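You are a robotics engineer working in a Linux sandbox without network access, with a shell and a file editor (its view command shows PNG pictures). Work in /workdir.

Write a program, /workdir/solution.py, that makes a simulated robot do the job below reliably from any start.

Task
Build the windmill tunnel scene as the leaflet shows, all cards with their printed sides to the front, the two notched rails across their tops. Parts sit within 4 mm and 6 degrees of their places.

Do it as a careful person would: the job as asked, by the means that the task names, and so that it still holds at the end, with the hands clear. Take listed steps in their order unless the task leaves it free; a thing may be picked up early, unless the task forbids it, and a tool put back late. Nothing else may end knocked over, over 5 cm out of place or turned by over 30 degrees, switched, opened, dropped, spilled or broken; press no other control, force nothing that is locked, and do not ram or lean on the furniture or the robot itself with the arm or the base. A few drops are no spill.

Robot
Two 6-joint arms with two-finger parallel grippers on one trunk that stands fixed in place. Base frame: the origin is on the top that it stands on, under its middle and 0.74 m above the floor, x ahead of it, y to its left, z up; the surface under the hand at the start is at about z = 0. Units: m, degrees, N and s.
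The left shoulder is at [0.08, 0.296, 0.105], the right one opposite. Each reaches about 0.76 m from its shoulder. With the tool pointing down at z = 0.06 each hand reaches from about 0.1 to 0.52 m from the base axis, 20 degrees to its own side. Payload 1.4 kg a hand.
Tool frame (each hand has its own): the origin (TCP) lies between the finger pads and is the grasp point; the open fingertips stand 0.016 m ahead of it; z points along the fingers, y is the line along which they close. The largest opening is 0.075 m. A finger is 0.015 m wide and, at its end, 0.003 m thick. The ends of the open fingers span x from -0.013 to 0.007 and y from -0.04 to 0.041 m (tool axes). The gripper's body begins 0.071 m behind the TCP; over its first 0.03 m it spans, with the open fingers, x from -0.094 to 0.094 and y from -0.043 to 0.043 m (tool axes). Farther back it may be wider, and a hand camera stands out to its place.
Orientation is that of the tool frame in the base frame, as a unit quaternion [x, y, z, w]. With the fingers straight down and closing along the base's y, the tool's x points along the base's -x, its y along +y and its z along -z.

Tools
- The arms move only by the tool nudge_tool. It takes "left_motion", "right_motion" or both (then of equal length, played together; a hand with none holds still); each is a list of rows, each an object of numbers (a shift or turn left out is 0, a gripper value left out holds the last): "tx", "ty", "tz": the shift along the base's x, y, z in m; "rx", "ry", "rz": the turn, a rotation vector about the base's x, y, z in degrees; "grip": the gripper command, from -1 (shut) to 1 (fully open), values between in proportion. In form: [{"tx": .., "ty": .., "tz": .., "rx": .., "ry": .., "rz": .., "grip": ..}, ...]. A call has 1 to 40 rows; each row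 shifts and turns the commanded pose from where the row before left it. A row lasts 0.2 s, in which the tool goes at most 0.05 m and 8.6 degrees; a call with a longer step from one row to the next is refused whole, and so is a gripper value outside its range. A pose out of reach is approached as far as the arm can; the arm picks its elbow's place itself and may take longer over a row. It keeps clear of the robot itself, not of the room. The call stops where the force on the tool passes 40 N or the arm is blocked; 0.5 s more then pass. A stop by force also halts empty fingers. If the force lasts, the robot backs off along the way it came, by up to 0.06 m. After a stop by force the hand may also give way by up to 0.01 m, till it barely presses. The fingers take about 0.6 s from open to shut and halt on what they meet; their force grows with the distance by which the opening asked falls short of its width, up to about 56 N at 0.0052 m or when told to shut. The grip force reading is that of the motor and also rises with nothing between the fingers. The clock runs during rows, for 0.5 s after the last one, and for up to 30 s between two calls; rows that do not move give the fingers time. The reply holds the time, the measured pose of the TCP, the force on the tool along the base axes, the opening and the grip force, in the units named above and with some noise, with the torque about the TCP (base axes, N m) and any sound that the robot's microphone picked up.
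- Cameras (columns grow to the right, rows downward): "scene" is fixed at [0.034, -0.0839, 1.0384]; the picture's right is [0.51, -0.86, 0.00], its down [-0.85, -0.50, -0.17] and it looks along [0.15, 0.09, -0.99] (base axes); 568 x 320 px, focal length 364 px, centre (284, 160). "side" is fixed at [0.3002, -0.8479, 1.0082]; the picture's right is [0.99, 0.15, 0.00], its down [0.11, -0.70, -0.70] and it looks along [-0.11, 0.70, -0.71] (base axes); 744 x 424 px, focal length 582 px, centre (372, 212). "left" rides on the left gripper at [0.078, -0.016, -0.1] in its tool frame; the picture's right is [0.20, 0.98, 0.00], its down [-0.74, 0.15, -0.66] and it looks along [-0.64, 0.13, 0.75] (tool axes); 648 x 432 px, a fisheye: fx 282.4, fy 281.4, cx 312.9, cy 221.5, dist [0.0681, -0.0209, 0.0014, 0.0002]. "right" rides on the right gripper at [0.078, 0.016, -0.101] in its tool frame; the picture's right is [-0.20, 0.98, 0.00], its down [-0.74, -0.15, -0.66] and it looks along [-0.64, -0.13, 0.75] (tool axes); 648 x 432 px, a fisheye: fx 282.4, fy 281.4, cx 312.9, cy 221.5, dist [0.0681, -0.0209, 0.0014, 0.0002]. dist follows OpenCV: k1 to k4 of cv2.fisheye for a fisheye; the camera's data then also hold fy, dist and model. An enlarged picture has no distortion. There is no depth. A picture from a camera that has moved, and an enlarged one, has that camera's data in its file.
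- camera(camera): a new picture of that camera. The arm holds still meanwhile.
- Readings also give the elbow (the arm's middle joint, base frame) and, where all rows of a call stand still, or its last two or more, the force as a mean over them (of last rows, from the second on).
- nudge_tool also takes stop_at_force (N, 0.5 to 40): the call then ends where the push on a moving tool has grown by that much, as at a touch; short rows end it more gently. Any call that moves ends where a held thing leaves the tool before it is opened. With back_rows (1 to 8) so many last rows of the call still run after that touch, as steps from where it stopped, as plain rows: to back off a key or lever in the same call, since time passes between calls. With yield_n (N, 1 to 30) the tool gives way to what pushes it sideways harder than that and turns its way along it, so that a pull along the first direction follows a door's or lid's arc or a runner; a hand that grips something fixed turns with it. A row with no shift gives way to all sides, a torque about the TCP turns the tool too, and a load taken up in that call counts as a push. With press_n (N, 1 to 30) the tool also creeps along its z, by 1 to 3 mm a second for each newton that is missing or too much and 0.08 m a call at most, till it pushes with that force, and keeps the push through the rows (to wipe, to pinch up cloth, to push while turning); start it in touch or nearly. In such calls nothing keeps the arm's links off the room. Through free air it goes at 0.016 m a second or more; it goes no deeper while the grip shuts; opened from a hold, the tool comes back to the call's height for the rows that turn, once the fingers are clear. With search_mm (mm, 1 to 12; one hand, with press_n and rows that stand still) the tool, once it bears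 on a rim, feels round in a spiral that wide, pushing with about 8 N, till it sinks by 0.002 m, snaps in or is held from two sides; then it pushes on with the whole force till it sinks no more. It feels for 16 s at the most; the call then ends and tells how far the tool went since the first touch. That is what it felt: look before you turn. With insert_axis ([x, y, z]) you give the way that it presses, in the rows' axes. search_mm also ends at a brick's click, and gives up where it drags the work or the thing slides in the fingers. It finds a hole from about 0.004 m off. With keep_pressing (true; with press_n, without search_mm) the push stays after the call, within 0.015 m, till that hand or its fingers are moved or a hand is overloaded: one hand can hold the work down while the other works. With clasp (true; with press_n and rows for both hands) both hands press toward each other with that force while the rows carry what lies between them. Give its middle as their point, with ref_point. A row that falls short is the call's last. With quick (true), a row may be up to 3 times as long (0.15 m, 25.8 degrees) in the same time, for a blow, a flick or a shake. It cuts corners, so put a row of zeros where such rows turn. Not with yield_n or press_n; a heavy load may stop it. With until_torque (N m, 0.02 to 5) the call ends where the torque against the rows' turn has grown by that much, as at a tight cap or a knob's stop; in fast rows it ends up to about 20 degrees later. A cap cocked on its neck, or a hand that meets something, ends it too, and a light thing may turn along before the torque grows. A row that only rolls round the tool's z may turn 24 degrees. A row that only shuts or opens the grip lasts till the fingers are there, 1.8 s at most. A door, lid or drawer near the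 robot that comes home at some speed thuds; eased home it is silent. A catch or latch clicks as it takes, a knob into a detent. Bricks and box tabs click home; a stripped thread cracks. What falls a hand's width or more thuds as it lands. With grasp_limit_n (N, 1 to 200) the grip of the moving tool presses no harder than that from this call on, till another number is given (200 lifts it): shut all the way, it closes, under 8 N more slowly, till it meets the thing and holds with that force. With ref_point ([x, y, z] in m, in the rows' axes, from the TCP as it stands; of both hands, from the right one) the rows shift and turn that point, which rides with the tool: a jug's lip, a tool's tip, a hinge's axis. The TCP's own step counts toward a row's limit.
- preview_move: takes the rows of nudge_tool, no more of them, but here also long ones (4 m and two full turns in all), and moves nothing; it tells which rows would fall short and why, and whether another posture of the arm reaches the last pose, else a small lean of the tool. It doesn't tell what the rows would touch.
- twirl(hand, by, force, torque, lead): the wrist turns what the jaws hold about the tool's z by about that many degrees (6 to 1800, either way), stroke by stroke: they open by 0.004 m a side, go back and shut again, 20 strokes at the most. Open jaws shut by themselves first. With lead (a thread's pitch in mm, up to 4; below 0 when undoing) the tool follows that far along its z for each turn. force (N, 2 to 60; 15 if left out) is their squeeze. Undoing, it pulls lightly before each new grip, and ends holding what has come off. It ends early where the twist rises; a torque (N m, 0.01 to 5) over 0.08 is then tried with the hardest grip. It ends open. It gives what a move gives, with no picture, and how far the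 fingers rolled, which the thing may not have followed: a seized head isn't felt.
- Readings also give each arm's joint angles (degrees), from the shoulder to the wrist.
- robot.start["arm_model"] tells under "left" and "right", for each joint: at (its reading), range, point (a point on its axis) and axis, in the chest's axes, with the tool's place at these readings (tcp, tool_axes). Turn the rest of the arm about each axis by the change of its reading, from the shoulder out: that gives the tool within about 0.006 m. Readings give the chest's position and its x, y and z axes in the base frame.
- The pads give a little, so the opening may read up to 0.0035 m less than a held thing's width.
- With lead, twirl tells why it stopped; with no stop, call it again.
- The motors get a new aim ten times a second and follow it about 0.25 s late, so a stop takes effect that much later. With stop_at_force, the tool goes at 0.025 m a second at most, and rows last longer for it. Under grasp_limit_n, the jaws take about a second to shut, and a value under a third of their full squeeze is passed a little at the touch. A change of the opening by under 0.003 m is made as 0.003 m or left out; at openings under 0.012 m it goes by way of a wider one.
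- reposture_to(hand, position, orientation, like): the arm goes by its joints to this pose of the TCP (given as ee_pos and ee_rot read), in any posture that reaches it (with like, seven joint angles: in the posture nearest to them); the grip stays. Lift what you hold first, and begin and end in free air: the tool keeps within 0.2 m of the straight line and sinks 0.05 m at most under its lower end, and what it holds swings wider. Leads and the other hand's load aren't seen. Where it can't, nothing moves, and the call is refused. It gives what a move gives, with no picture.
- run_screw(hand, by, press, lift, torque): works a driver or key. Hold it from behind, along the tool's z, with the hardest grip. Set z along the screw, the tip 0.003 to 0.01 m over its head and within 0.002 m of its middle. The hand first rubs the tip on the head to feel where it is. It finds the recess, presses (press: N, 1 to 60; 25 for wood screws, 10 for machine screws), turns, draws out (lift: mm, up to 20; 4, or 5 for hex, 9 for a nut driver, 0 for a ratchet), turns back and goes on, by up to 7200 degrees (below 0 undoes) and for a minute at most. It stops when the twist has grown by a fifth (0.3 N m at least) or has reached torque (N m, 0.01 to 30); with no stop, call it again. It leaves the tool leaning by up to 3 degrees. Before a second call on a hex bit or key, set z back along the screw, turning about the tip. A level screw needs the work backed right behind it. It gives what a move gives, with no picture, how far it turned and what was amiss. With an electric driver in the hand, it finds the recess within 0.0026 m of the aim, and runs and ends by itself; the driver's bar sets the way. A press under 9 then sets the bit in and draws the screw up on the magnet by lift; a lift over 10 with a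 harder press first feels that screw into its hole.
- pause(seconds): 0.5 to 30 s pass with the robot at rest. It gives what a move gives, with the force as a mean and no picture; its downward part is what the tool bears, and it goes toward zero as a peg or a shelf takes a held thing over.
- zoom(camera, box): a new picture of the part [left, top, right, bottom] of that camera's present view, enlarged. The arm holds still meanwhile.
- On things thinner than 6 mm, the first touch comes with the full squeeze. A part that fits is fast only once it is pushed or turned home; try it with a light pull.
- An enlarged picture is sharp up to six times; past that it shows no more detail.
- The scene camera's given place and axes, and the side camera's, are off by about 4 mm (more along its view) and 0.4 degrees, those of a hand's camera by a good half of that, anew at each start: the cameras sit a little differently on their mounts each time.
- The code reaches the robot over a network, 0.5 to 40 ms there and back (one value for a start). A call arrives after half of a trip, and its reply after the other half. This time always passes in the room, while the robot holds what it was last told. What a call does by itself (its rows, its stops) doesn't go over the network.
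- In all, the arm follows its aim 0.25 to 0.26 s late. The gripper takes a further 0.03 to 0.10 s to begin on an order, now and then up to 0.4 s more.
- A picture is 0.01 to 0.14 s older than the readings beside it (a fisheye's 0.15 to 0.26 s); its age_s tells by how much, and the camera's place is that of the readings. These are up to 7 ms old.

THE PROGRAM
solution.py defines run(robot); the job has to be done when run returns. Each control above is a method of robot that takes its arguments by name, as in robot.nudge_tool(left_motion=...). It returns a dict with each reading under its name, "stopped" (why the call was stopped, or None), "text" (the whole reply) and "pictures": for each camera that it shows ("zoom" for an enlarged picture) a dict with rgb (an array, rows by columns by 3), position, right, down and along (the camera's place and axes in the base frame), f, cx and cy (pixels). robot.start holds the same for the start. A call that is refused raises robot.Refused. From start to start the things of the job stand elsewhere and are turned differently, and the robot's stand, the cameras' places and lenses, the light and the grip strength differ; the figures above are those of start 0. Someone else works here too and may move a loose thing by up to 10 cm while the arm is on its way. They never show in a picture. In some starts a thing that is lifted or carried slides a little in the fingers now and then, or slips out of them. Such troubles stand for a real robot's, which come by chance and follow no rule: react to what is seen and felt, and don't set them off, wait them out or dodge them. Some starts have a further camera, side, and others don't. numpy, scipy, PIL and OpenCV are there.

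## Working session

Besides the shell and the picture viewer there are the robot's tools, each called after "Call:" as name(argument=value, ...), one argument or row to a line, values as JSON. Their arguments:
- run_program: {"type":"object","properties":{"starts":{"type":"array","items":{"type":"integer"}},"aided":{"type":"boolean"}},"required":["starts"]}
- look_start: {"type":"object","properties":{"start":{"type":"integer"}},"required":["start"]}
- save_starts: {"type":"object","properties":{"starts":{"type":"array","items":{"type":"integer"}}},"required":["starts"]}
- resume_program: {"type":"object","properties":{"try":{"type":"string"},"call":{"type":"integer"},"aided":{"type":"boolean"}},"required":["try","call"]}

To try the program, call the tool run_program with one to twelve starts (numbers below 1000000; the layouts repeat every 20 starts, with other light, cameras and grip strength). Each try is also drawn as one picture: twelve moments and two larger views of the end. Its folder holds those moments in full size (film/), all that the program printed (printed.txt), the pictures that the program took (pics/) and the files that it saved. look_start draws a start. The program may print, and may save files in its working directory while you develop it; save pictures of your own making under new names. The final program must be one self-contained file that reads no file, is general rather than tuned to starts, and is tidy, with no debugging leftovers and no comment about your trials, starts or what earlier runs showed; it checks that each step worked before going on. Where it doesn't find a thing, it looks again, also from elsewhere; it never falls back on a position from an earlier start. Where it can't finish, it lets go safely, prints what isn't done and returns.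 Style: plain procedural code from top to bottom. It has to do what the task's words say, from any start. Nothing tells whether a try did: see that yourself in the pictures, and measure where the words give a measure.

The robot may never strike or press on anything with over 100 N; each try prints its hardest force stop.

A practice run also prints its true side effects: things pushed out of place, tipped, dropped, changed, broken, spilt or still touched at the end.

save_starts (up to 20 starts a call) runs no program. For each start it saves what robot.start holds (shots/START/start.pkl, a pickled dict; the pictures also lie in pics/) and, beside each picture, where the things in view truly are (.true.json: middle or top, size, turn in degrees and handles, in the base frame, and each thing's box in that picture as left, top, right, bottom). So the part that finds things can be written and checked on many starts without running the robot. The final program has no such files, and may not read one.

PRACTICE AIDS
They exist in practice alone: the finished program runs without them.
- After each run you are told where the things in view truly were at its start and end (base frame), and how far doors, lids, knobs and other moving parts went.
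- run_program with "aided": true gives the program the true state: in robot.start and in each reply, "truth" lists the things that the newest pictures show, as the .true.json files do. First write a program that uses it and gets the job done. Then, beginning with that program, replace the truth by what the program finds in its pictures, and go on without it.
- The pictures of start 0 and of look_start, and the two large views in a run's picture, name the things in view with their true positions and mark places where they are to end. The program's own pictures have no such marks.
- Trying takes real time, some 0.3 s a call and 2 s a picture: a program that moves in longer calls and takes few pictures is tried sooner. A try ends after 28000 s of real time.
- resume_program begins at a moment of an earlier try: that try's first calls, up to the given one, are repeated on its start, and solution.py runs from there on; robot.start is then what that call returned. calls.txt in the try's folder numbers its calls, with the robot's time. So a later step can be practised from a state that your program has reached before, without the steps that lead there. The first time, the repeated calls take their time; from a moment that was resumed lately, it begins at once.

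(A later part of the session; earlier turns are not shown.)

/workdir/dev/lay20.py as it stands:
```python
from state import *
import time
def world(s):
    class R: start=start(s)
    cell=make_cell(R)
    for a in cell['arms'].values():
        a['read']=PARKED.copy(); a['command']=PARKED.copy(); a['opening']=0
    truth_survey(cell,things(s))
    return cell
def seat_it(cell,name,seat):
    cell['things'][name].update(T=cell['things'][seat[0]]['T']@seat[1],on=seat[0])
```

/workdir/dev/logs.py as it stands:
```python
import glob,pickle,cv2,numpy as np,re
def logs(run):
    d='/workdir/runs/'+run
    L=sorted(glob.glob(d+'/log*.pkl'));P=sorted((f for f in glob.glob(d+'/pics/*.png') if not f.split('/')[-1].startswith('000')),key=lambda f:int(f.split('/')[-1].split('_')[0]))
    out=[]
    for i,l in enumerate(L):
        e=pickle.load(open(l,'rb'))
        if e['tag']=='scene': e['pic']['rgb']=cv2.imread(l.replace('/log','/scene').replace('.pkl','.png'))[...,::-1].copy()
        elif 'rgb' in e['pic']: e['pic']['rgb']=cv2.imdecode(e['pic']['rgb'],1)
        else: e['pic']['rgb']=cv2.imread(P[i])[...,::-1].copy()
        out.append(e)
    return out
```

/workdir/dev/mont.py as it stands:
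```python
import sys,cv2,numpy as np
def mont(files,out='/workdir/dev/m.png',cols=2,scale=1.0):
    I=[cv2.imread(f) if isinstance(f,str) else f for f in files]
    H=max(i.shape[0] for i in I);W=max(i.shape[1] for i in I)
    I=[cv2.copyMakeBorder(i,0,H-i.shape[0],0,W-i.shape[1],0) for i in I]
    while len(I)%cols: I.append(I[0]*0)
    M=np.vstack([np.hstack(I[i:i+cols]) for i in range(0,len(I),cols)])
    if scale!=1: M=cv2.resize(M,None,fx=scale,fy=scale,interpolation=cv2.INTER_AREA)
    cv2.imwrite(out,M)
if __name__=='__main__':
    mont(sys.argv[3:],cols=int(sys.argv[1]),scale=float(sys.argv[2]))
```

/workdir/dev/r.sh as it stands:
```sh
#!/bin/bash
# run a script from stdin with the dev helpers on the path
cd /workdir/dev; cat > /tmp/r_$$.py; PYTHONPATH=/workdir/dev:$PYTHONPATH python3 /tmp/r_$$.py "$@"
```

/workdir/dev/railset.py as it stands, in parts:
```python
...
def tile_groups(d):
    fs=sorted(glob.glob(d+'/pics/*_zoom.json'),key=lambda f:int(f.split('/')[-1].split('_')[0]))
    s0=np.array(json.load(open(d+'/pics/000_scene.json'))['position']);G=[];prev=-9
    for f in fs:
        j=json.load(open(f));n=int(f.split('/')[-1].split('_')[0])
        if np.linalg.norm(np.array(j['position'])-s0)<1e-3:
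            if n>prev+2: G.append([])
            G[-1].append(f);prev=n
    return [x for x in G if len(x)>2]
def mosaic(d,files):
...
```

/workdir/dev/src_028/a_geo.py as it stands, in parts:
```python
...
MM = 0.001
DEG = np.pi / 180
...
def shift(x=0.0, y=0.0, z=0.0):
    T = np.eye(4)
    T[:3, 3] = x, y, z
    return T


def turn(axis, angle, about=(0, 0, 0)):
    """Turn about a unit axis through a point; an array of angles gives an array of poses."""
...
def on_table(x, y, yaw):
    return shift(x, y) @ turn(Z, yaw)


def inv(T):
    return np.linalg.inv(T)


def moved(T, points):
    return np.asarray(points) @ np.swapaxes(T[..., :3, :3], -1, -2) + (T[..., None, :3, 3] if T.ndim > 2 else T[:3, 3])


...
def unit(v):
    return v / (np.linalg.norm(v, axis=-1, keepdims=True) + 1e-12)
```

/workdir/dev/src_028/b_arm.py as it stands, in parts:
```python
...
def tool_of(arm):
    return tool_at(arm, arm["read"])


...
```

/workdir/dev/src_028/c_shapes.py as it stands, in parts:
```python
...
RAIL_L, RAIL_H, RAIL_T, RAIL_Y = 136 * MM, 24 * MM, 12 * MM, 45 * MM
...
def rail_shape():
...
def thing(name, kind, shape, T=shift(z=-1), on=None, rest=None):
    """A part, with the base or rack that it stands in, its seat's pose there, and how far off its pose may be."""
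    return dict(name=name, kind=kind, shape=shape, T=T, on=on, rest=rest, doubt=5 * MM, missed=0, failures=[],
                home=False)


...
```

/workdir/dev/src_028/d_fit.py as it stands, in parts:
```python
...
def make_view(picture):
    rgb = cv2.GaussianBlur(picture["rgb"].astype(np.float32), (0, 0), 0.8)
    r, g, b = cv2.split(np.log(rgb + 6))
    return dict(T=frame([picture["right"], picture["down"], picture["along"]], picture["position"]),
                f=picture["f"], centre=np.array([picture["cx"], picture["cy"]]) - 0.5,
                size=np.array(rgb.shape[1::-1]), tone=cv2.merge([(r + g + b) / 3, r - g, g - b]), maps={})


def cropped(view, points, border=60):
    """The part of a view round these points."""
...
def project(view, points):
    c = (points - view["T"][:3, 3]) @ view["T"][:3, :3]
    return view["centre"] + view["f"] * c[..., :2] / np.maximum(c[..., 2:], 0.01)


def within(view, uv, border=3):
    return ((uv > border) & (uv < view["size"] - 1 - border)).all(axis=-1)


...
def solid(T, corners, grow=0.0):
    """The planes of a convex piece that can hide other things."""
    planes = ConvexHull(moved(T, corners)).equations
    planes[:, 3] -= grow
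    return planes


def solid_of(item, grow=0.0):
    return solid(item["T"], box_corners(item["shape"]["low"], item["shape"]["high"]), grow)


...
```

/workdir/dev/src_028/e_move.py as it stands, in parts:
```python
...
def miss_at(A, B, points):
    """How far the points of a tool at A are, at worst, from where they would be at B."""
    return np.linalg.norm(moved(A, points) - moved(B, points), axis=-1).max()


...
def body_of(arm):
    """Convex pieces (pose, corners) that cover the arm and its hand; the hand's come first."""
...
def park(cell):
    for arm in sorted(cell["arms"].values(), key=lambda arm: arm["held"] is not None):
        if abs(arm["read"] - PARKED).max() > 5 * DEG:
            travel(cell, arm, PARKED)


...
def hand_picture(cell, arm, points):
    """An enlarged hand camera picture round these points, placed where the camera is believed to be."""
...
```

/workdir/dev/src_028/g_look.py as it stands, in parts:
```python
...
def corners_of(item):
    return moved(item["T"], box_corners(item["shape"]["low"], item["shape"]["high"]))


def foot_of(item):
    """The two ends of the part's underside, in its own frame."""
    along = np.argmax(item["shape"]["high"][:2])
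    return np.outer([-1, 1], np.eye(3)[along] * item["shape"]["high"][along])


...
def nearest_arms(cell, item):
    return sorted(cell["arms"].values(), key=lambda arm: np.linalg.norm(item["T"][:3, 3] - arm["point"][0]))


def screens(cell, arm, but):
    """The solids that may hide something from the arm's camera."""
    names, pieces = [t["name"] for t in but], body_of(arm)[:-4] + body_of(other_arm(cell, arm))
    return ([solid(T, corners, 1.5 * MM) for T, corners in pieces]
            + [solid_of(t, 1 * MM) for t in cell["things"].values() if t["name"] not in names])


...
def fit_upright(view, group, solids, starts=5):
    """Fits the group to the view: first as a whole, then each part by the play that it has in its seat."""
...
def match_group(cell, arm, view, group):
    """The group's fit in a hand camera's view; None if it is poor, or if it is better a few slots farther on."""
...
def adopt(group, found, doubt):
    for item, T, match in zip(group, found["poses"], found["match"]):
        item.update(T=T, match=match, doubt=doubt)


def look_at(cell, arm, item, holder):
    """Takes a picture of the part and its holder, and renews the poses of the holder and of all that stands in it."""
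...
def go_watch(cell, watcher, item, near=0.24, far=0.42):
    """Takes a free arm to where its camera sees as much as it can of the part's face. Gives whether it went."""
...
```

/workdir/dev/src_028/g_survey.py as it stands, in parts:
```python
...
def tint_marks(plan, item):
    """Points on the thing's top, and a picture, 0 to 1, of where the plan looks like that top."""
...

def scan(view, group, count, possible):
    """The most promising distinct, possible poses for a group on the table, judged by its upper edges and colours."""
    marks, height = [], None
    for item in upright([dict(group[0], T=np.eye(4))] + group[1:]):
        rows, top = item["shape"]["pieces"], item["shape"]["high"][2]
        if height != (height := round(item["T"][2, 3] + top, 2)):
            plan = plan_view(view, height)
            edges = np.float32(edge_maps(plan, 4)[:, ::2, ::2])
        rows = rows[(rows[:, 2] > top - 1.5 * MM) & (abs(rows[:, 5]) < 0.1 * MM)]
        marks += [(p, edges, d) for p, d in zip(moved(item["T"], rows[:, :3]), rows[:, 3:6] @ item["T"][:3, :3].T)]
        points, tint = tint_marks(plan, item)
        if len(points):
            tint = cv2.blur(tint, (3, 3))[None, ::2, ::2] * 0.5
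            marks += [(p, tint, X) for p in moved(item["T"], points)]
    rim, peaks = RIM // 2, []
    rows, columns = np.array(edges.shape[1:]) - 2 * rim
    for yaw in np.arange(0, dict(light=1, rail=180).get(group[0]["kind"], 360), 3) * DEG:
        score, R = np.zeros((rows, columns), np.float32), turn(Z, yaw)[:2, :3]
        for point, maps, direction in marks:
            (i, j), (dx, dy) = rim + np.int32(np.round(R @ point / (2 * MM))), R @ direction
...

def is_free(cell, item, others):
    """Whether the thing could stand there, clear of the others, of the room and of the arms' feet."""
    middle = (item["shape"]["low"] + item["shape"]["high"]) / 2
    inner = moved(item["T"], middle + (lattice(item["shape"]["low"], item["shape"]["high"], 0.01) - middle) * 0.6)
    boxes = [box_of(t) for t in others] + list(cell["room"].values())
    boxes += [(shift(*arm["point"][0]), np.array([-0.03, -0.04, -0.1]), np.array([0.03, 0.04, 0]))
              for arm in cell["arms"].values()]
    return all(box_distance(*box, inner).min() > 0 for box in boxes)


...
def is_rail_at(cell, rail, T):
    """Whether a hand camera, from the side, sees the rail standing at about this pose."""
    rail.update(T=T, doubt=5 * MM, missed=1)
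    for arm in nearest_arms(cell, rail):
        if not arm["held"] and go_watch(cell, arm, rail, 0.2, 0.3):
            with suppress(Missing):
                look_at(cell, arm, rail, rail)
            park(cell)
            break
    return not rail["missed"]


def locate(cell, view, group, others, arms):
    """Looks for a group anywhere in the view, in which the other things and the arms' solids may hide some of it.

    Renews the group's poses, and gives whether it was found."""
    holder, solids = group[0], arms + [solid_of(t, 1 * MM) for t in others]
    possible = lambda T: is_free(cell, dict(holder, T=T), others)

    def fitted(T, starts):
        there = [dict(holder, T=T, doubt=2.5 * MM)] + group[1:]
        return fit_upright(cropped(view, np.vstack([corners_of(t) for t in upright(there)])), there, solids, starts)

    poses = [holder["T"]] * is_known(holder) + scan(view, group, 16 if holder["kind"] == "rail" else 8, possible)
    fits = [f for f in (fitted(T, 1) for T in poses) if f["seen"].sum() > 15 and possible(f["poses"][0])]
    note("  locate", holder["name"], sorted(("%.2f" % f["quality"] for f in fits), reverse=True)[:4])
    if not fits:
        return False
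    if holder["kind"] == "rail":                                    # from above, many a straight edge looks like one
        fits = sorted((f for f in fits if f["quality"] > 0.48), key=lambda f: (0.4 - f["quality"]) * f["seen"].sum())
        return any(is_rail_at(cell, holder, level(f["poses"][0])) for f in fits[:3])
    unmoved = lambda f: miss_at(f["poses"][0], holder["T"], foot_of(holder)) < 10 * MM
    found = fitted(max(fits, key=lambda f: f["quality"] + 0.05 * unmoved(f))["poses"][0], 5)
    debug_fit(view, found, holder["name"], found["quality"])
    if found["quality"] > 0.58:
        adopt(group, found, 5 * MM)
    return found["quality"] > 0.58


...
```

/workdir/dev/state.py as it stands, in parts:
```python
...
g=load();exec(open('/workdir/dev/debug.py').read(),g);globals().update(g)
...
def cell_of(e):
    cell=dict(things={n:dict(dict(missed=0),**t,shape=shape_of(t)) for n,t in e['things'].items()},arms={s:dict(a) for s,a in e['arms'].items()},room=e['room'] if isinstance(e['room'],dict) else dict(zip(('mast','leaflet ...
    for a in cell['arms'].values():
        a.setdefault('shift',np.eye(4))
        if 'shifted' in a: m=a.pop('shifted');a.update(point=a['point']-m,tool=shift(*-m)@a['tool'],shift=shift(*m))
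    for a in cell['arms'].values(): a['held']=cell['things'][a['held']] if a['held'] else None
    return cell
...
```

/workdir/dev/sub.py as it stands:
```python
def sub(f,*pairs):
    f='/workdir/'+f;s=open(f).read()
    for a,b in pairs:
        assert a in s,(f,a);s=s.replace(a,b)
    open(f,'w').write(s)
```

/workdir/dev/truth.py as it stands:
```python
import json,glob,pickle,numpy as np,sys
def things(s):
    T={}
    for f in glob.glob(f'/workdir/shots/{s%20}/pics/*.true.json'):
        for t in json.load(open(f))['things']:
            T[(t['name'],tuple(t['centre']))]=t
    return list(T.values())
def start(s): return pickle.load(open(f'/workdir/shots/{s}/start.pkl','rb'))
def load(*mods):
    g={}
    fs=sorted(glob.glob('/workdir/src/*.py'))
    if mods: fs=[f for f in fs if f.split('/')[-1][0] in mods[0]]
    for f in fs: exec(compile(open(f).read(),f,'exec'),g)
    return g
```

View /workdir/dev/m.png

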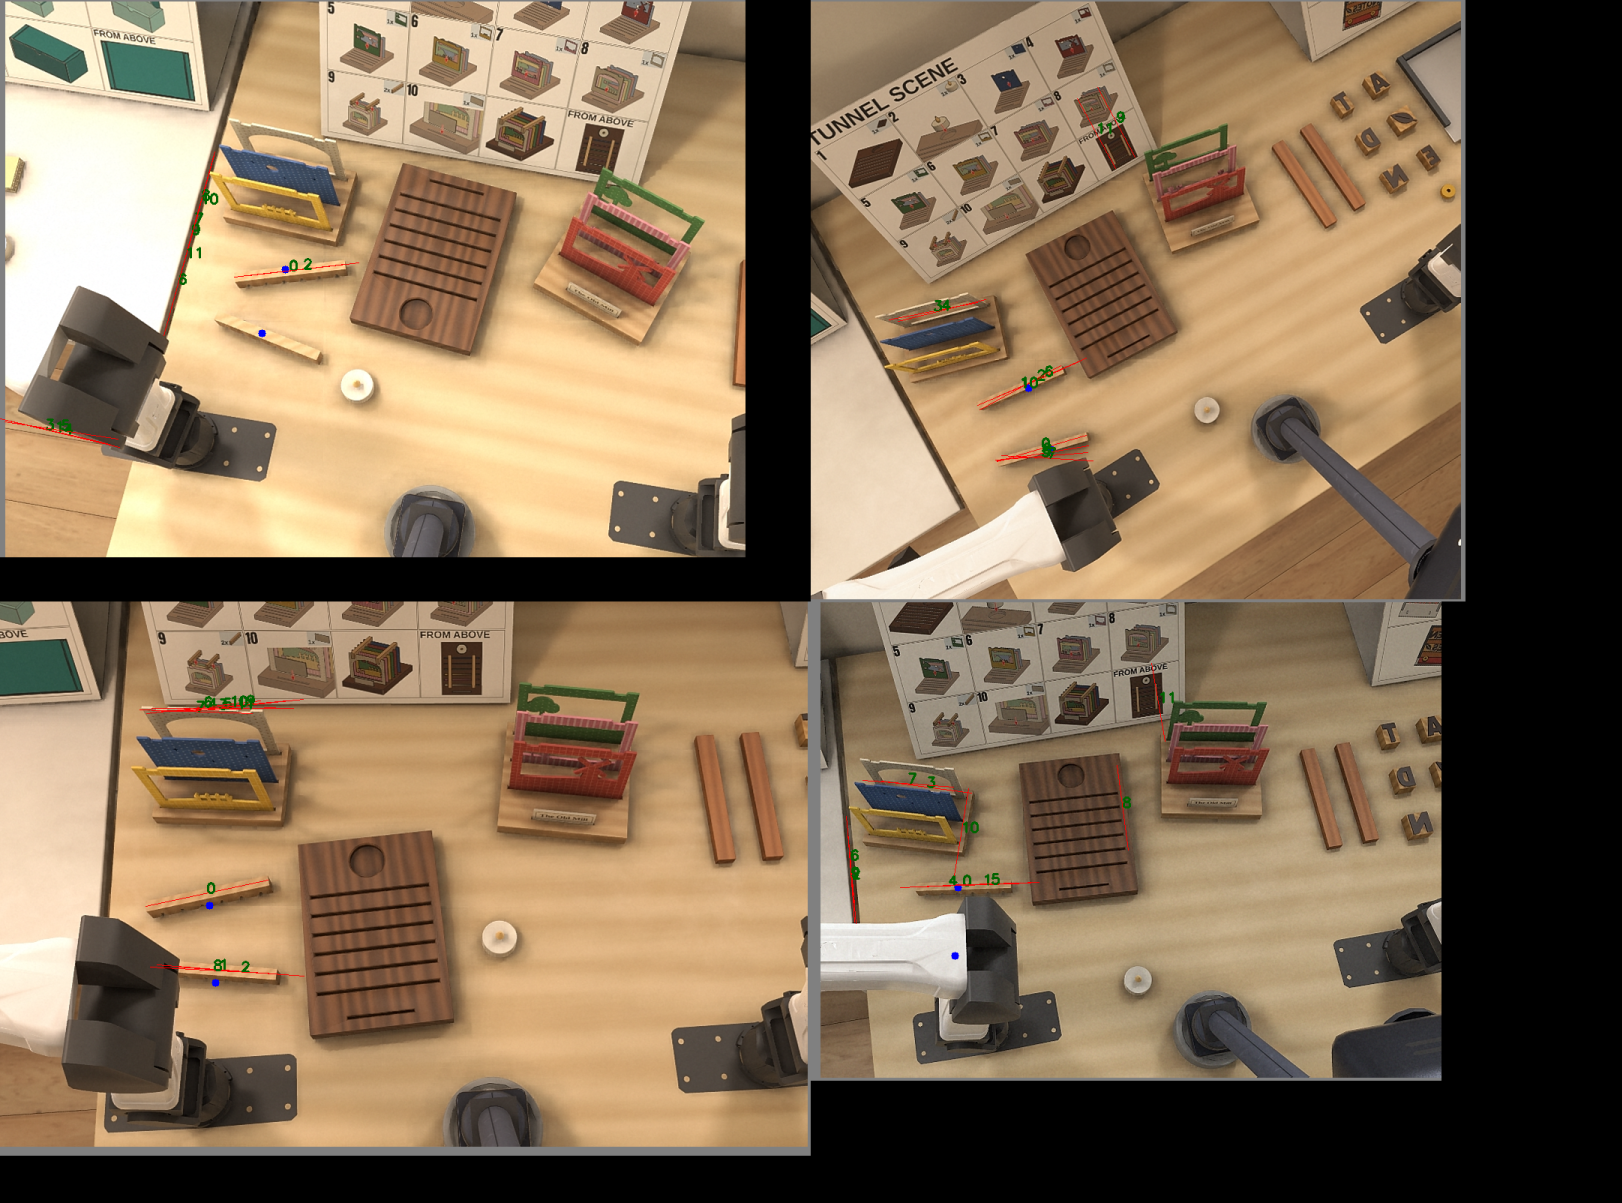

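```bash
cd /workdir/dev && cat > t52.py <<'E'
"""hand views of a lone rail: quality, lengthwise and crosswise match"""
from state import *
import pickle,re,os
g['note']=lambda *w:None
rows=[]
for d in sorted(glob.glob('/workdir/runs/02[46]*')):
    N=open(d+'/notes.txt').read().split('\n')
    for i,l in enumerate(N):
        m=re.match(r'\[(\d+)\]   quality ([\d.]+) (rail \d)',l)
        if not m: continue
        n=int(m[1]);e=pickle.load(open(d+'/log%03d.pkl'%n,'rb'))
        if e['tag']!='hand': continue
        e['pic']['rgb']=cv2.imdecode(e['pic']['rgb'],1);cell=cell_of(e);arm=cell['arms'][e['side']];v=make_view(e['pic']);v['T']=tool_of(arm)@arm['eye']
        it=cell['things'][m[3]];f=fit_upright(v,[it],screens(cell,arm,[it]));P=f['pieces'];pm=f['piece_match'];w=P['weight']
        cross=abs(P['half'][:,0])<0.9*np.linalg.norm(P['half'],axis=1)
        tr=[np.linalg.norm(np.array(t['centre'])[:2]-f['poses'][0][:2,3]) for t in (e['truth'] or []) if t['name'].startswith('notched')]
        side='watch' in N[i-1]
        ray=unit(moved(inv(f['poses'][0]),v['T'][:3,3]))
        rows.append((d[-12:],n,side,f['quality'],pm[cross]@w[cross]/(w[cross].sum()+1),w[cross].sum(),pm[~cross]@w[~cross]/(w[~cross].sum()+1),w[~cross].sum(),min(tr+[9]),abs(ray[1])))
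pickle.dump(rows,open('/tmp/railhand.pkl','wb'))
for side in (True,False):
    R=sorted((r for r in rows if r[2]==side),key=lambda r:r[4]);print('side' if side else 'above',len(R))
    for r in R[:22]+[r for r in R[22:] if r[8]>0.02]: print('  %s %d q %.2f cross %.2f/%d long %.2f/%d miss %.3f facing %.2f'%(r[0],r[1],*r[3:]))
    print('  quality pct',np.percentile([r[3] for r in R if r[8]<0.02],[0,2,5,25,50]).round(2).tolist())
E
python3 t52.py
```

```text
side 95
  /026_start84 17 q 0.24 cross 0.03/25 long 0.38/42 miss 0.213 facing 0.63
  026_start100 16 q 0.76 cross 0.54/21 long 0.90/40 miss 0.003 facing 0.34
  /024_start60 17 q 0.76 cross 0.56/26 long 0.90/42 miss 0.003 facing 0.22
  /024_start52 17 q 0.78 cross 0.66/31 long 0.88/42 miss 0.001 facing 0.36
  /026_start84 20 q 0.83 cross 0.72/31 long 0.93/44 miss 0.002 facing 0.21
  /024_start64 74 q 0.79 cross 0.73/28 long 0.85/44 miss 0.003 facing 0.14
  /026_start80 16 q 0.82 cross 0.73/19 long 0.89/39 miss 0.003 facing 0.35
  /024_start61 79 q 0.73 cross 0.74/34 long 0.75/44 miss 0.005 facing 0.27
  /024_start51 16 q 0.78 cross 0.76/27 long 0.81/44 miss 0.002 facing 0.42
  /026_start95 16 q 0.76 cross 0.78/36 long 0.76/46 miss 0.002 facing 0.35
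  /026_start84 78 q 0.83 cross 0.79/29 long 0.87/44 miss 0.004 facing 0.14
  /024_start67 83 q 0.80 cross 0.80/31 long 0.83/45 miss 0.001 facing 0.78
  /026_start91 19 q 0.80 cross 0.80/29 long 0.81/43 miss 0.001 facing 0.52
  /026_start89 76 q 0.75 cross 0.81/28 long 0.73/42 miss 0.002 facing 0.63
  /026_start75 16 q 0.73 cross 0.81/36 long 0.69/46 miss 0.002 facing 0.35
  /024_start67 16 q 0.80 cross 0.81/31 long 0.82/45 miss 0.002 facing 0.77
  /024_start71 17 q 0.79 cross 0.81/29 long 0.79/43 miss 0.001 facing 0.53
  /026_start84 16 q 0.81 cross 0.82/32 long 0.82/46 miss 0.002 facing 0.78
  /026_start87 100 q 0.79 cross 0.82/31 long 0.78/45 miss 0.000 facing 0.78
  /024_start51 17 q 0.79 cross 0.83/29 long 0.79/43 miss 0.001 facing 0.53
  /024_start51 81 q 0.85 cross 0.83/29 long 0.88/43 miss 0.006 facing 0.39
  /026_start90 72 q 0.78 cross 0.84/30 long 0.76/45 miss 0.001 facing 0.77
  quality pct [0.73, 0.73, 0.73, 0.78, 0.81]
above 48
  /024_start51 72 q 0.63 cross 0.66/26 long 0.63/37 miss 0.008 facing 0.06
  /026_start84 79 q 0.74 cross 0.66/25 long 0.82/35 miss 0.002 facing 0.14
  /024_start64 75 q 0.75 cross 0.66/24 long 0.83/35 miss 0.002 facing 0.14
  /026_start91 69 q 0.70 cross 0.67/25 long 0.73/42 miss 0.006 facing 0.08
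  /024_start70 76 q 0.73 cross 0.68/32 long 0.79/44 miss 0.001 facing 0.11
  /026_start90 63 q 0.78 cross 0.71/25 long 0.85/38 miss 0.000 facing 0.08
  /024_start61 80 q 0.76 cross 0.71/28 long 0.81/43 miss 0.005 facing 0.13
  /024_start65 66 q 0.79 cross 0.73/22 long 0.85/36 miss 0.002 facing 0.08
  /026_start87 101 q 0.72 cross 0.73/31 long 0.73/44 miss 0.000 facing 0.08
  /026_start85 70 q 0.74 cross 0.74/20 long 0.76/41 miss 0.002 facing 0.10
  /026_start89 69 q 0.79 cross 0.75/28 long 0.83/44 miss 0.000 facing 0.08
  /024_start61 71 q 0.80 cross 0.75/27 long 0.84/42 miss 0.004 facing 0.12
  /026_start87 109 q 0.75 cross 0.75/29 long 0.77/43 miss 0.002 facing 0.09
  /024_start70 86 q 0.73 cross 0.76/28 long 0.72/44 miss 0.001 facing 0.08
  /026_start75 76 q 0.68 cross 0.76/24 long 0.65/42 miss 0.001 facing 0.08
  /026_start91 80 q 0.75 cross 0.77/5 long 0.77/42 miss 0.006 facing 0.02
  /024_start52 75 q 0.71 cross 0.78/25 long 0.69/39 miss 0.003 facing 0.09
  /024_start71 69 q 0.77 cross 0.78/24 long 0.79/40 miss 0.005 facing 0.09
  /026_start85 81 q 0.81 cross 0.79/24 long 0.85/37 miss 0.001 facing 0.08
  /024_start66 68 q 0.74 cross 0.79/24 long 0.74/42 miss 0.002 facing 0.09
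  /024_start52 84 q 0.72 cross 0.79/25 long 0.70/39 miss 0.003 facing 0.09
  /026_start80 72 q 0.81 cross 0.79/25 long 0.85/40 miss 0.002 facing 0.07
  quality pct [0.63, 0.68, 0.7, 0.74, 0.78]
```

```bash
cd /workdir/dev && cat > t53.py <<'E'
"""false rails in hand views"""
from railset import *
import pickle
rows=[];part=int(sys.argv[1])
holder=thing('rail 1','rail',rail_shape())
def cross_of(f):
    P=f['pieces'];pm=f['piece_match'];w=P['weight'];c=abs(P['half'][:,0])<0.9*np.linalg.norm(P['half'],axis=1)
    return pm[c]@w[c]/(w[c].sum()+1),w[c].sum()
if part==0:
  d='/workdir/runs/028_start127/pics/'
  for n in ('079','935','944','947','950','961','977','988','1001','1012','1024','1036','059','062','066'):
    p=json.load(open(d+n+'_zoom.json'));p['rgb']=cv2.imread(d+n+'_zoom.png')[...,::-1].copy();v=make_view(p)
    ray=v['T'][:3,:3]@np.r_[(v['size']/2-v['centre'])/v['f'],1];c=v['T'][:3,3]+ray*(0.012-v['T'][2,3])/ray[2]
    F=[fit_upright(v,[dict(holder,T=on_table(*c[:2],a*DEG),doubt=5*MM)],[]) for a in range(0,180,6)]
    F=sorted((f for f in F if f['seen'].sum()>15),key=lambda f:-f['quality'])
    print(n,['q %.2f cross %.2f/%d seen %d'%(f['quality'],*cross_of(f),f['seen'].sum()) for f in F[:2]],flush=True)
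else:
  for d in sorted(glob.glob('/workdir/runs/026*')):
    for n in (3,5,7,9,11,13):
        e=pickle.load(open(d+'/log%03d.pkl'%n,'rb'))
        if e['tag']!='hand': continue
        e['pic']['rgb']=cv2.imdecode(e['pic']['rgb'],1);cell=cell_of(e);arm=cell['arms'][e['side']];v=make_view(e['pic']);v['T']=tool_of(arm)@arm['eye']
        others=[t for t in cell['things'].values()];S=screens(cell,arm,[])
        tr=[np.array(t['centre']) for t in things(int(d.split('start')[1])) if t['name'].startswith('notched')]
        ok=lambda T:is_free(cell,dict(holder,T=T),others) and within(v,project(v,corners_of(dict(holder,T=T)))).all() and min(np.linalg.norm(T[:2,3]-c[:2]) for c in tr)>0.09
        for T in scan(v,[holder],3,ok):
            f=fit_upright(v,[dict(holder,T=T,doubt=5*MM)],S)
            if f['seen'].sum()>15: rows.append((f['quality'],*cross_of(f),f['seen'].sum(),d[-8:],n))
  print(len(rows))
  for r in sorted(rows,reverse=True)[:20]: print('q %.2f cross %.2f/%d seen %d %s %d'%r)
E
export OMP_NUM_THREADS=1 OPENBLAS_NUM_THREADS=1; time (python3 t53.py 0 > /tmp/a0.txt 2>&1 & python3 t53.py 1 > /tmp/a1.txt 2>&1; wait); cat /tmp/a0.txt /tmp/a1.txt
```

```text
079 ['q 0.43 cross 0.16/35 seen 81', 'q 0.43 cross 0.31/32 seen 78']
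935 ['q 0.30 cross 0.03/24 seen 67', 'q 0.30 cross 0.17/24 seen 67']
944 ['q 0.31 cross 0.28/35 seen 81', 'q 0.31 cross 0.26/35 seen 81']
947 ['q 0.33 cross 0.08/27 seen 71', 'q 0.30 cross 0.05/33 seen 79']
950 ['q 0.44 cross 0.07/29 seen 75', 'q 0.42 cross 0.07/33 seen 79']
961 ['q 0.38 cross 0.07/32 seen 76', 'q 0.37 cross 0.07/30 seen 74']
977 ['q 0.42 cross 0.07/32 seen 78', 'q 0.41 cross 0.06/33 seen 79']
988 ['q 0.41 cross 0.13/25 seen 68', 'q 0.40 cross 0.10/24 seen 67']
1001 ['q 0.45 cross 0.05/26 seen 71', 'q 0.43 cross 0.05/29 seen 75']
1012 ['q 0.38 cross 0.04/30 seen 74', 'q 0.37 cross 0.05/30 seen 74']
1024 ['q 0.46 cross 0.10/29 seen 75', 'q 0.44 cross 0.07/29 seen 75']
1036 ['q 0.38 cross 0.06/32 seen 76', 'q 0.37 cross 0.07/32 seen 76']
059 ['q 0.36 cross 0.13/25 seen 68', 'q 0.36 cross 0.13/25 seen 68']
062 ['q 0.49 cross 0.72/27 seen 62', 'q 0.47 cross 0.69/23 seen 58']
066 ['q 0.42 cross 0.18/26 seen 68', 'q 0.41 cross 0.18/26 seen 68']
129
q 0.88 cross 0.00/0 seen 22 _start90 11
q 0.88 cross 0.00/0 seen 22 _start80 7
q 0.87 cross 0.00/0 seen 22 _start87 5
q 0.87 cross 0.00/0 seen 22 _start87 5
q 0.87 cross 0.00/0 seen 22 _start87 5
q 0.83 cross 0.00/0 seen 16 _start88 3
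q 0.82 cross 0.51/4 seen 27 _start90 11
q 0.81 cross 0.49/2 seen 25 _start88 3
q 0.81 cross 0.76/7 seen 29 _start95 11
q 0.79 cross 0.00/0 seen 18 _start87 3
q 0.78 cross 0.41/7 seen 29 _start80 5
q 0.77 cross 0.35/5 seen 28 start100 5
q 0.74 cross 0.36/4 seen 30 _start88 13
q 0.74 cross 0.66/2 seen 33 _start89 7
q 0.72 cross 0.22/4 seen 33 _start90 13
q 0.71 cross 0.40/3 seen 35 _start89 7
q 0.69 cross 0.50/29 seen 69 _start84 7
q 0.69 cross 0.85/14 seen 22 _start90 3
q 0.69 cross 0.26/4 seen 32 _start95 5
q 0.68 cross 0.49/33 seen 73 _start84 7
real	1m41.630s
user	2m10.696s
sys	0m1.479s
```

```bash
cd /workdir/dev && cat > t54.py <<'E'
"""rank of each true rail (the other one known) among the scene camera's candidates, for scan variants"""
from railset import *
import pickle,inspect
src=open('/workdir/src/g_survey.py').read()
def variant(n):
    h=dict(g);s=src[src.index('def scan('):src.index('def is_free(')]
    if n: s=s.replace("        points, tint = tint_marks(plan, item)\n","""        if item["kind"] == "rail":
            run_on = -edges
            marks += [(np.array([s * x, y, RAIL_H]), run_on, X) for s in (-1, 1) for y in (-RAIL_T / 2, RAIL_T / 2) for x in RAIL_L / 2 + np.arange(8, 8+8*%d, 8) * MM]
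        points, tint = tint_marks(plan, item)
"""%n)
    exec(s,h);return h['scan']
V=[variant(n) for n in (0,3,6)]
part=int(sys.argv[1]);out=[]
D=[d for d in sorted(glob.glob('/workdir/runs/02[3-9]*')) if os.path.exists(d+'/pics/000_scene.json') and len(tile_groups(d))>1]
for d in D[part::2]:
    s=int(d.split('start')[1]);cell=world(s%20);view=mosaic(d,tile_groups(d)[1]);T=cell['things'];del cell['room']['leaflet']
    holder=thing('rail 1','rail',rail_shape());res=[]
    for a,b in (('rail 1','rail 2'),('rail 2','rail 1')):
        others=[t for t in T.values() if t['kind']!='rail'];R=T[a]['T']
        possible=lambda P:is_free(cell,dict(holder,T=P),others) and np.linalg.norm(P[:2,3]-T[b]['T'][:2,3])>0.04
        ranks=[]
        for sc in V:
            m=[min(miss_at(P@turn(Z,x),R,foot_of(holder)) for x in (0,np.pi)) for P in sc(view,[holder],40,possible)]
            ranks.append(next((i for i,x in enumerate(m) if x<0.02),99))
        res.append(ranks)
    print(d[-12:],res,flush=True)
E
export OMP_NUM_THREADS=1 OPENBLAS_NUM_THREADS=1; time (python3 t54.py 0 > /tmp/a0.txt 2>&1 & python3 t54.py 1 > /tmp/a1.txt 2>&1; wait); cat /tmp/a0.txt /tmp/a1.txt | sort | grep -v '\[\[0, 0, 0\], \[0, 0, 0\]\]'; cat /tmp/a0.txt /tmp/a1.txt | wc -l
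```

```text
/024_start71 [[0, 0, 0], [1, 1, 1]]
/025_start74 [[3, 0, 0], [2, 0, 0]]
/025_start81 [[99, 99, 99], [0, 0, 0]]
028_start112 [[0, 0, 0], [1, 1, 1]]
028_start127 [[32, 6, 5], [0, 0, 0]]
68
real	4m2.420s
user	6m58.004s
sys	0m5.320s
```

```bash
cd /workdir && dev/r.sh <<'E'
from sub import sub
sub('src/g_survey.py',
("""        points, tint = tint_marks(plan, item)
""","""        if item["kind"] == "rail":                                  # an edge that runs on past its ends counts against it
            beyond, against = RAIL_L / 2 + np.linspace(8, 40, 5) * MM, -edges
            marks += [((x, y, top), against, X) for x in np.r_[-beyond, beyond] for y in (-RAIL_T / 2, RAIL_T / 2)]
        points, tint = tint_marks(plan, item)
"""),
('''    """Whether a hand camera, from the side, sees the rail standing at about this pose."""
    rail.update(T=T, doubt=5 * MM, missed=1)
    for arm in nearest_arms(cell, rail):
        if not arm["held"] and go_watch(cell, arm, rail, 0.2, 0.3):
            with suppress(Missing):
                look_at(cell, arm, rail, rail)
            park(cell)
''','''    """Whether a hand camera, from the side, plainly sees the rail standing at about this pose."""
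    rail.update(T=T, doubt=5 * MM, missed=2)
    for arm in nearest_arms(cell, rail):
        if not arm["held"] and go_watch(cell, arm, rail, 0.2, 0.3):
            found = match_group(cell, arm, hand_picture(cell, arm, corners_of(rail)), [rail])
            if found and found["quality"] > 0.62 and found["seen"][0] > 40:
                adopt([rail], found, 2.5 * MM)
                rail["missed"] = 0
            park(cell)
'''))
E
cd dev; cat > t55.py <<'E'
"""locate() on scene mosaics, with the hand's check answered by the truth"""
from railset import *
part=int(sys.argv[1])
D=[d for d in sorted(glob.glob('/workdir/runs/02[0-9]*')) if os.path.exists(d+'/pics/000_scene.json') and len(tile_groups(d))>1]
for d in D[part::2]:
    s=int(d.split('start')[1]);cell=world(s%20);view=mosaic(d,tile_groups(d)[1]);T=cell['things'];del cell['room']['leaflet']
    left=[T['rail 1']['T'],T['rail 2']['T']];log_=[]
    def check(cell,rail,P):
        m=[min(miss_at(P@turn(Z,x),R,foot_of(rail)) for x in (0,np.pi)) for R in left]
        log_.append(int(min(m)*1000))
        if min(m)<0.02: left.pop(int(np.argmin(m)));rail['T']=P;return True
        return False
    g['is_rail_at']=check
    others=[t for t in T.values() if t['kind']!='rail'];arms=[solid(P,c) for a in cell['arms'].values() for P,c in body_of(a)]
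    ok=[]
    for n in (1,2):
        r=thing('rail','rail',rail_shape());ok.append(locate(cell,view,[r],others,arms))
        if ok[-1]: others.append(r)
    print(d[-12:],ok,log_,'FINE' if all(ok) and len(log_)==2 else '',flush=True)
E
export OMP_NUM_THREADS=1 OPENBLAS_NUM_THREADS=1; time (python3 t55.py 0 > /tmp/a0.txt 2>&1 & python3 t55.py 1 > /tmp/a1.txt 2>&1; wait); cat /tmp/a0.txt /tmp/a1.txt | sort | grep -v FINE; cat /tmp/a0.txt /tmp/a1.txt | wc -l
```

```text
/021_start41 [True, False] [2, 563, 564, 541] 
/024_start65 [True, True] [1, 587, 586, 1] 
/024_start71 [True, True] [12, 167, 157, 13] 
/025_start81 [True, False] [8, 577, 547, 518] 
027_start108 [True, False] [3, 356, 414, 384] 
84
real	3m4.056s
user	4m47.686s
sys	0m3.807s
```

```bash
cd /workdir/dev && cat > t56.py <<'E'
from railset import *
ims=[]
for key in sys.argv[1:]:
    d='/workdir/runs/'+key;s=int(d.split('start')[1]);cell=world(s%20);view=mosaic(d,tile_groups(d)[1]);T=cell['things'];del cell['room']['leaflet']
    others=[t for t in T.values() if t['kind']!='rail'];arms=[solid(P,c) for a in cell['arms'].values() for P,c in body_of(a)]
    solids=arms+[solid_of(t,1*MM) for t in others];holder=thing('rail','rail',rail_shape())
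    im=np.ascontiguousarray(view['rgb'][...,::-1]);ends=np.array([[-.068,0,.024],[.068,0,.024]]);print(key)
    for k,P in enumerate(scan(view,[holder],20,lambda P:is_free(cell,dict(holder,T=P),others))):
        there=[dict(holder,T=P,doubt=2.5*MM)];f=fit_upright(cropped(view,corners_of(there[0])),there,solids,1);Q=f['poses'][0]
        miss=[int(1000*min(miss_at(Q@turn(Z,a),T[n]['T'],foot_of(holder)) for a in (0,np.pi))) for n in ('rail 1','rail 2')]
        if f['quality']>0.48:
            print('  ',k,'q %.2f seen %d'%(f['quality'],f['seen'].sum()),miss,Q[:2,3].round(2)*100)
            a,b=np.int32(project(view,moved(Q,ends)));cv2.line(im,tuple(a),tuple(b),(0,0,255),1);cv2.putText(im,str(k),tuple((a+b)//2),0,.6,(0,100,0),2)
    ims.append(im)
mont(ims,cols=3,scale=0.6)
E
python3 t56.py 027_start108 024_start65 024_start71
```

```text
027_start108
   0 q 0.81 seen 64 [102, 3] [30. 32.]
   1 q 0.74 seen 16 [4, 98] [21. 28.]
   2 q 0.63 seen 64 [100, 24] [30. 30.]
   5 q 0.52 seen 64 [384, 335] [55. 14.]
   11 q 0.53 seen 67 [356, 310] [53. 14.]
   13 q 0.50 seen 53 [334, 295] [50. 12.]
   17 q 0.53 seen 67 [414, 395] [51. -0.]
024_start65
   0 q 0.79 seen 73 [76, 2] [24. 22.]
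   1 q 0.76 seen 26 [1, 74] [19. 26.]
   2 q 0.62 seen 30 [8, 70] [19. 25.]
   3 q 0.78 seen 73 [75, 3] [24. 22.]
   6 q 0.61 seen 61 [587, 525] [ 55. -19.]
   11 q 0.48 seen 61 [558, 501] [ 55. -15.]
   14 q 0.55 seen 61 [577, 514] [ 54. -18.]
   17 q 0.57 seen 61 [586, 521] [ 55. -18.]
   19 q 0.65 seen 26 [8, 81] [18. 26.]
024_start71
   0 q 0.75 seen 62 [12, 82] [10. 17.]
   1 q 0.71 seen 66 [217, 157] [31. 25.]
   2 q 0.72 seen 59 [68, 13] [14. 22.]
   3 q 0.67 seen 61 [368, 414] [ 20. -19.]
   7 q 0.63 seen 61 [546, 543] [ 54. -13.]
   12 q 0.58 seen 67 [28, 93] [ 9. 17.]
   13 q 0.55 seen 61 [538, 535] [ 53. -13.]
   14 q 0.75 seen 60 [147, 167] [22.  7.]
   15 q 0.58 seen 61 [531, 523] [54. -9.]
   16 q 0.70 seen 60 [155, 179] [22.  6.]
   18 q 0.57 seen 59 [54, 22] [14. 20.]
   19 q 0.60 seen 67 [32, 89] [ 9. 18.]
```

View /workdir/dev/m.png

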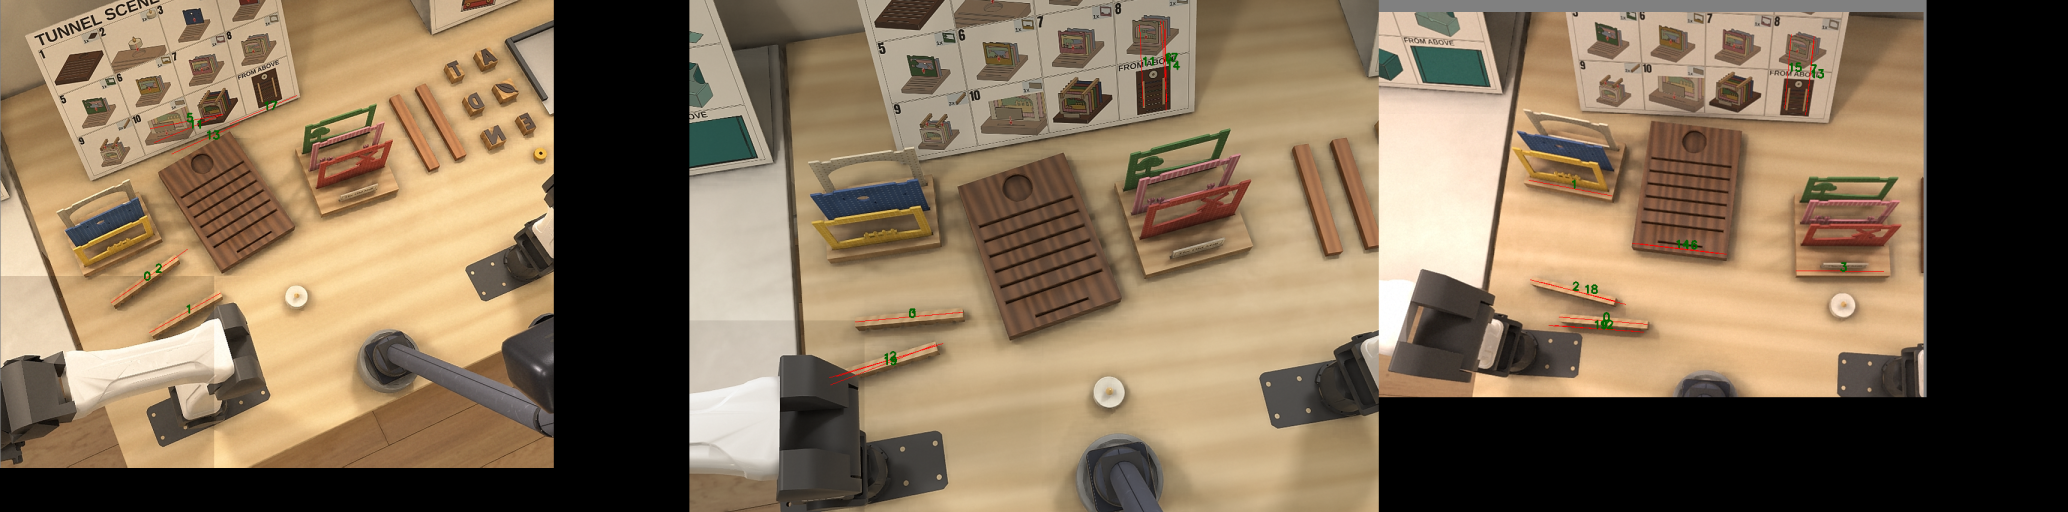

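```bash
cd /workdir/dev && cat > t57.py <<'E'
from railset import *
import pickle
part=int(sys.argv[1]);out=[]
D=[d for d in sorted(glob.glob('/workdir/runs/02[0-9]*')) if os.path.exists(d+'/pics/000_scene.json') and len(tile_groups(d))>1]
for d in D[part::2]:
    s=int(d.split('start')[1]);cell=world(s%20);view=mosaic(d,tile_groups(d)[1]);T=cell['things']
    cell['room']['leaflet']=(shift(0.04)@cell['room']['leaflet'][0],*cell['room']['leaflet'][1:])
    arms=[solid(P,c) for a in cell['arms'].values() for P,c in body_of(a)];holder=thing('rail','rail',rail_shape())
    for a,b in (('rail 1','rail 2'),('rail 2','rail 1')):
        others=[t for t in T.values() if t['kind']!='rail'];solids=arms+[solid_of(t,1*MM) for t in others];rows=[]
        possible=lambda P:is_free(cell,dict(holder,T=P),others) and np.linalg.norm(P[:2,3]-T[b]['T'][:2,3])>0.045
        for k,P in enumerate(scan(view,[holder],16,possible)):
            there=[dict(holder,T=P,doubt=2.5*MM)];f=fit_upright(cropped(view,corners_of(there[0])),there,solids,1);Q=f['poses'][0]
            if possible(Q): rows.append((k,f['quality'],f['seen'].sum(),min(miss_at(Q@turn(Z,x),T[a]['T'],foot_of(holder)) for x in (0,np.pi))))
        out.append((d[-12:],a,rows))
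pickle.dump(out,open('/tmp/railfits%d.pkl'%part,'wb'))
E
export OMP_NUM_THREADS=1 OPENBLAS_NUM_THREADS=1; time (python3 t57.py 0 & python3 t57.py 1 ; wait); cat > t58.py <<'E'
import pickle,numpy as np
O=sum((pickle.load(open('/tmp/railfits%d.pkl'%p,'rb')) for p in (0,1)),[]);print(len(O))
keys=dict(now=lambda r:(0.4-r[1])*r[2],q=lambda r:-r[1],scan=lambda r:(r[1]<0.6,r[0]),mix=lambda r:(0.55-r[1])*r[2],mix2=lambda r:0.02*r[0]-r[1],mix3=lambda r:0.01*r[0]-r[1])
for lo in (0.48,0.56):
 for n,key in keys.items():
    bad=[];checks=0
    for d,a,rows in O:
        R=sorted((r for r in rows if r[1]>lo and r[2]>15),key=key);i=next((i for i,r in enumerate(R) if r[3]<0.02),99)
        if i: bad.append((d[-7:],i,len(R)))
    print(lo,n,bad)
E
python3 t58.py
```

```text
168
0.48 now [('tart108', 3, 5), ('start41', 99, 1), ('start71', 2, 7), ('start81', 99, 4), ('start84', 1, 2)]
0.48 q [('start47', 1, 7), ('start45', 1, 6), ('tart120', 1, 10), ('start41', 99, 1), ('start51', 1, 5), ('start71', 1, 8), ('start71', 1, 7), ('start77', 3, 8), ('start79', 1, 6), ('start79', 2, 5), ('start81', 99, 4), ('start84', 1, 2), ('start84', 1, 2), ('start95', 1, 4), ('start95', 1, 3)]
0.48 scan [('start41', 99, 1), ('start71', 1, 7), ('start81', 99, 4), ('tart127', 1, 4)]
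0.48 mix [('start41', 99, 1), ('start71', 1, 8), ('start71', 2, 7), ('start81', 99, 4), ('start84', 1, 2)]
0.48 mix2 [('start41', 99, 1), ('start71', 1, 7), ('start81', 99, 4), ('start84', 1, 2)]
0.48 mix3 [('start47', 1, 7), ('start41', 99, 1), ('start81', 99, 4), ('start84', 1, 2), ('start95', 1, 3)]
0.56 now [('start41', 99, 0), ('start71', 2, 6), ('start81', 99, 3), ('start84', 1, 2)]
0.56 q [('start47', 1, 3), ('start45', 1, 4), ('tart120', 1, 10), ('start41', 99, 0), ('start51', 1, 4), ('start71', 1, 7), ('start71', 1, 6), ('start77', 3, 7), ('start79', 1, 6), ('start79', 2, 5), ('start81', 99, 3), ('start84', 1, 2), ('start84', 1, 2), ('start95', 1, 4), ('start95', 1, 2)]
0.56 scan [('start41', 99, 0), ('start71', 1, 6), ('start81', 99, 3), ('tart127', 1, 4)]
0.56 mix [('start41', 99, 0), ('start71', 1, 7), ('start71', 2, 6), ('start81', 99, 3), ('start84', 1, 2)]
0.56 mix2 [('start41', 99, 0), ('start71', 1, 6), ('start81', 99, 3), ('start84', 1, 2)]
0.56 mix3 [('start47', 1, 3), ('start41', 99, 0), ('start81', 99, 3), ('start84', 1, 2), ('start95', 1, 2)]
real	2m48.990s
user	5m7.157s
sys	0m3.411s
```

```bash
cd /workdir && dev/r.sh <<'E'
from sub import sub
sub('src/g_survey.py',('f["quality"] > 0.48), key','f["quality"] > 0.56), key'))
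E
cd runs/028_start127/pics; python3 /workdir/dev/mont.py 3 0.8 071_zoom.png 075_zoom.png 1054_zoom.png
```

```text
(no output)
```

View /workdir/dev/m.png

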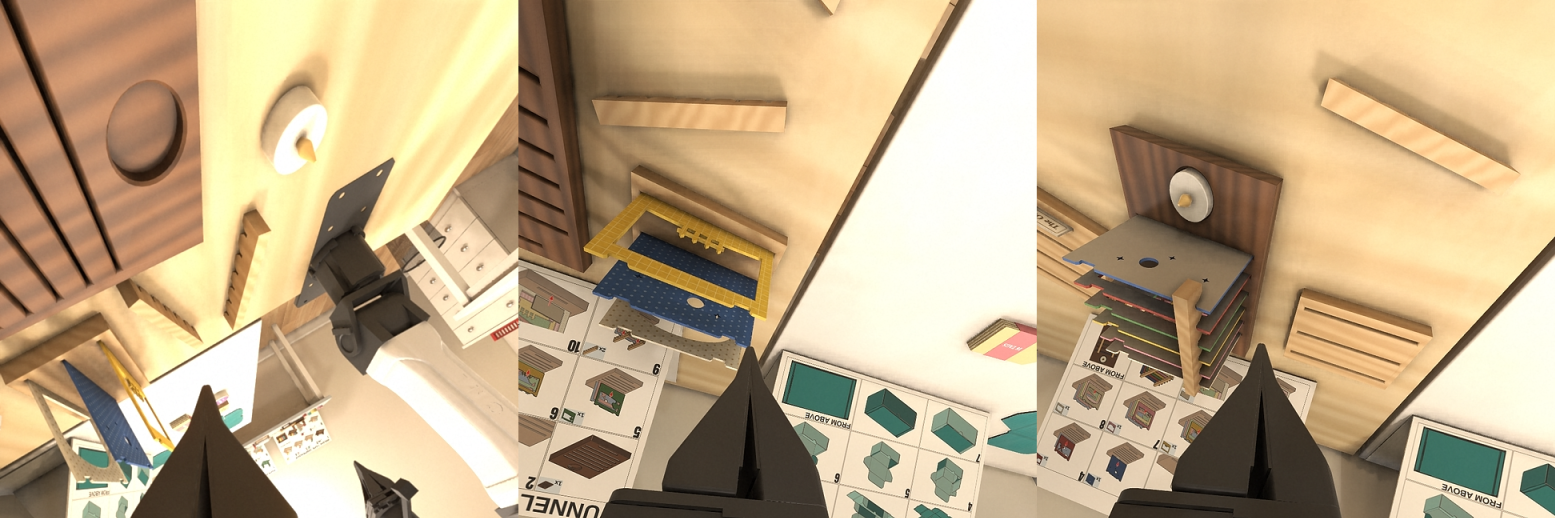

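```bash
cd /workdir && python3 dev/final.py && diff dev/solution_027.py solution.py; cp solution.py dev/solution_029.py; cd dev && python3 dry.py 1 2 3 2>&1 | tail -5
```

```text
undefined: set()
never used: {'_', 'run'}
keys never read: {'mast'}
1865 lines; longer than 120: 1 longest 122
1192a1193,1195
>         if item["kind"] == "rail":                                  # an edge that runs on past its ends counts against it
>             beyond, against = RAIL_L / 2 + np.linspace(8, 40, 5) * MM, -edges
>             marks += [((x, y, top), against, X) for x in np.r_[-beyond, beyond] for y in (-RAIL_T / 2, RAIL_T / 2)]
1229,1230c1232,1233
<     """Whether a hand camera, from the side, sees the rail standing at about this pose."""
<     rail.update(T=T, doubt=5 * MM, missed=1)
---
>     """Whether a hand camera, from the side, plainly sees the rail standing at about this pose."""
>     rail.update(T=T, doubt=5 * MM, missed=2)
1233,1234c1236,1239
<             with suppress(Missing):
<                 look_at(cell, arm, rail, rail)
---
>             found = match_group(cell, arm, hand_picture(cell, arm, corners_of(rail)), [rail])
>             if found and found["quality"] > 0.62 and found["seen"][0] > 40:
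>                 adopt([rail], found, 2.5 * MM)
>                 rail["missed"] = 0
1256c1261
<         fits = sorted((f for f in fits if f["quality"] > 0.48), key=lambda f: (0.4 - f["quality"]) * f["seen"].sum())
---
>         fits = sorted((f for f in fits if f["quality"] > 0.56), key=lambda f: (0.4 - f["quality"]) * f["seen"].sum())
1 base 0.33 0.13   -7  lL bL rL gR yL pR cL rL rL tR nowatch:title 19s
2 base 0.38 0.08  176  lL bL rR rL gR gR yL pL pL cL rL rL tL tL 34s
3 base 0.23 0.10    1  lL bL rR gR yL pR nowatch:pink cL rL rL tL nowatch:rail 2 19s
```

```bash
cd /workdir && dev/r.sh <<'E'
from sub import sub
sub('src/g_survey.py',('# an edge that runs on past its ends counts against it','# edges that run on past its ends count against it'))
E
python3 dev/final.py && cp solution.py dev/solution_029.py
```

```text
undefined: set()
never used: {'run', '_'}
keys never read: {'mast'}
1865 lines; longer than 120: 0 longest 120
```

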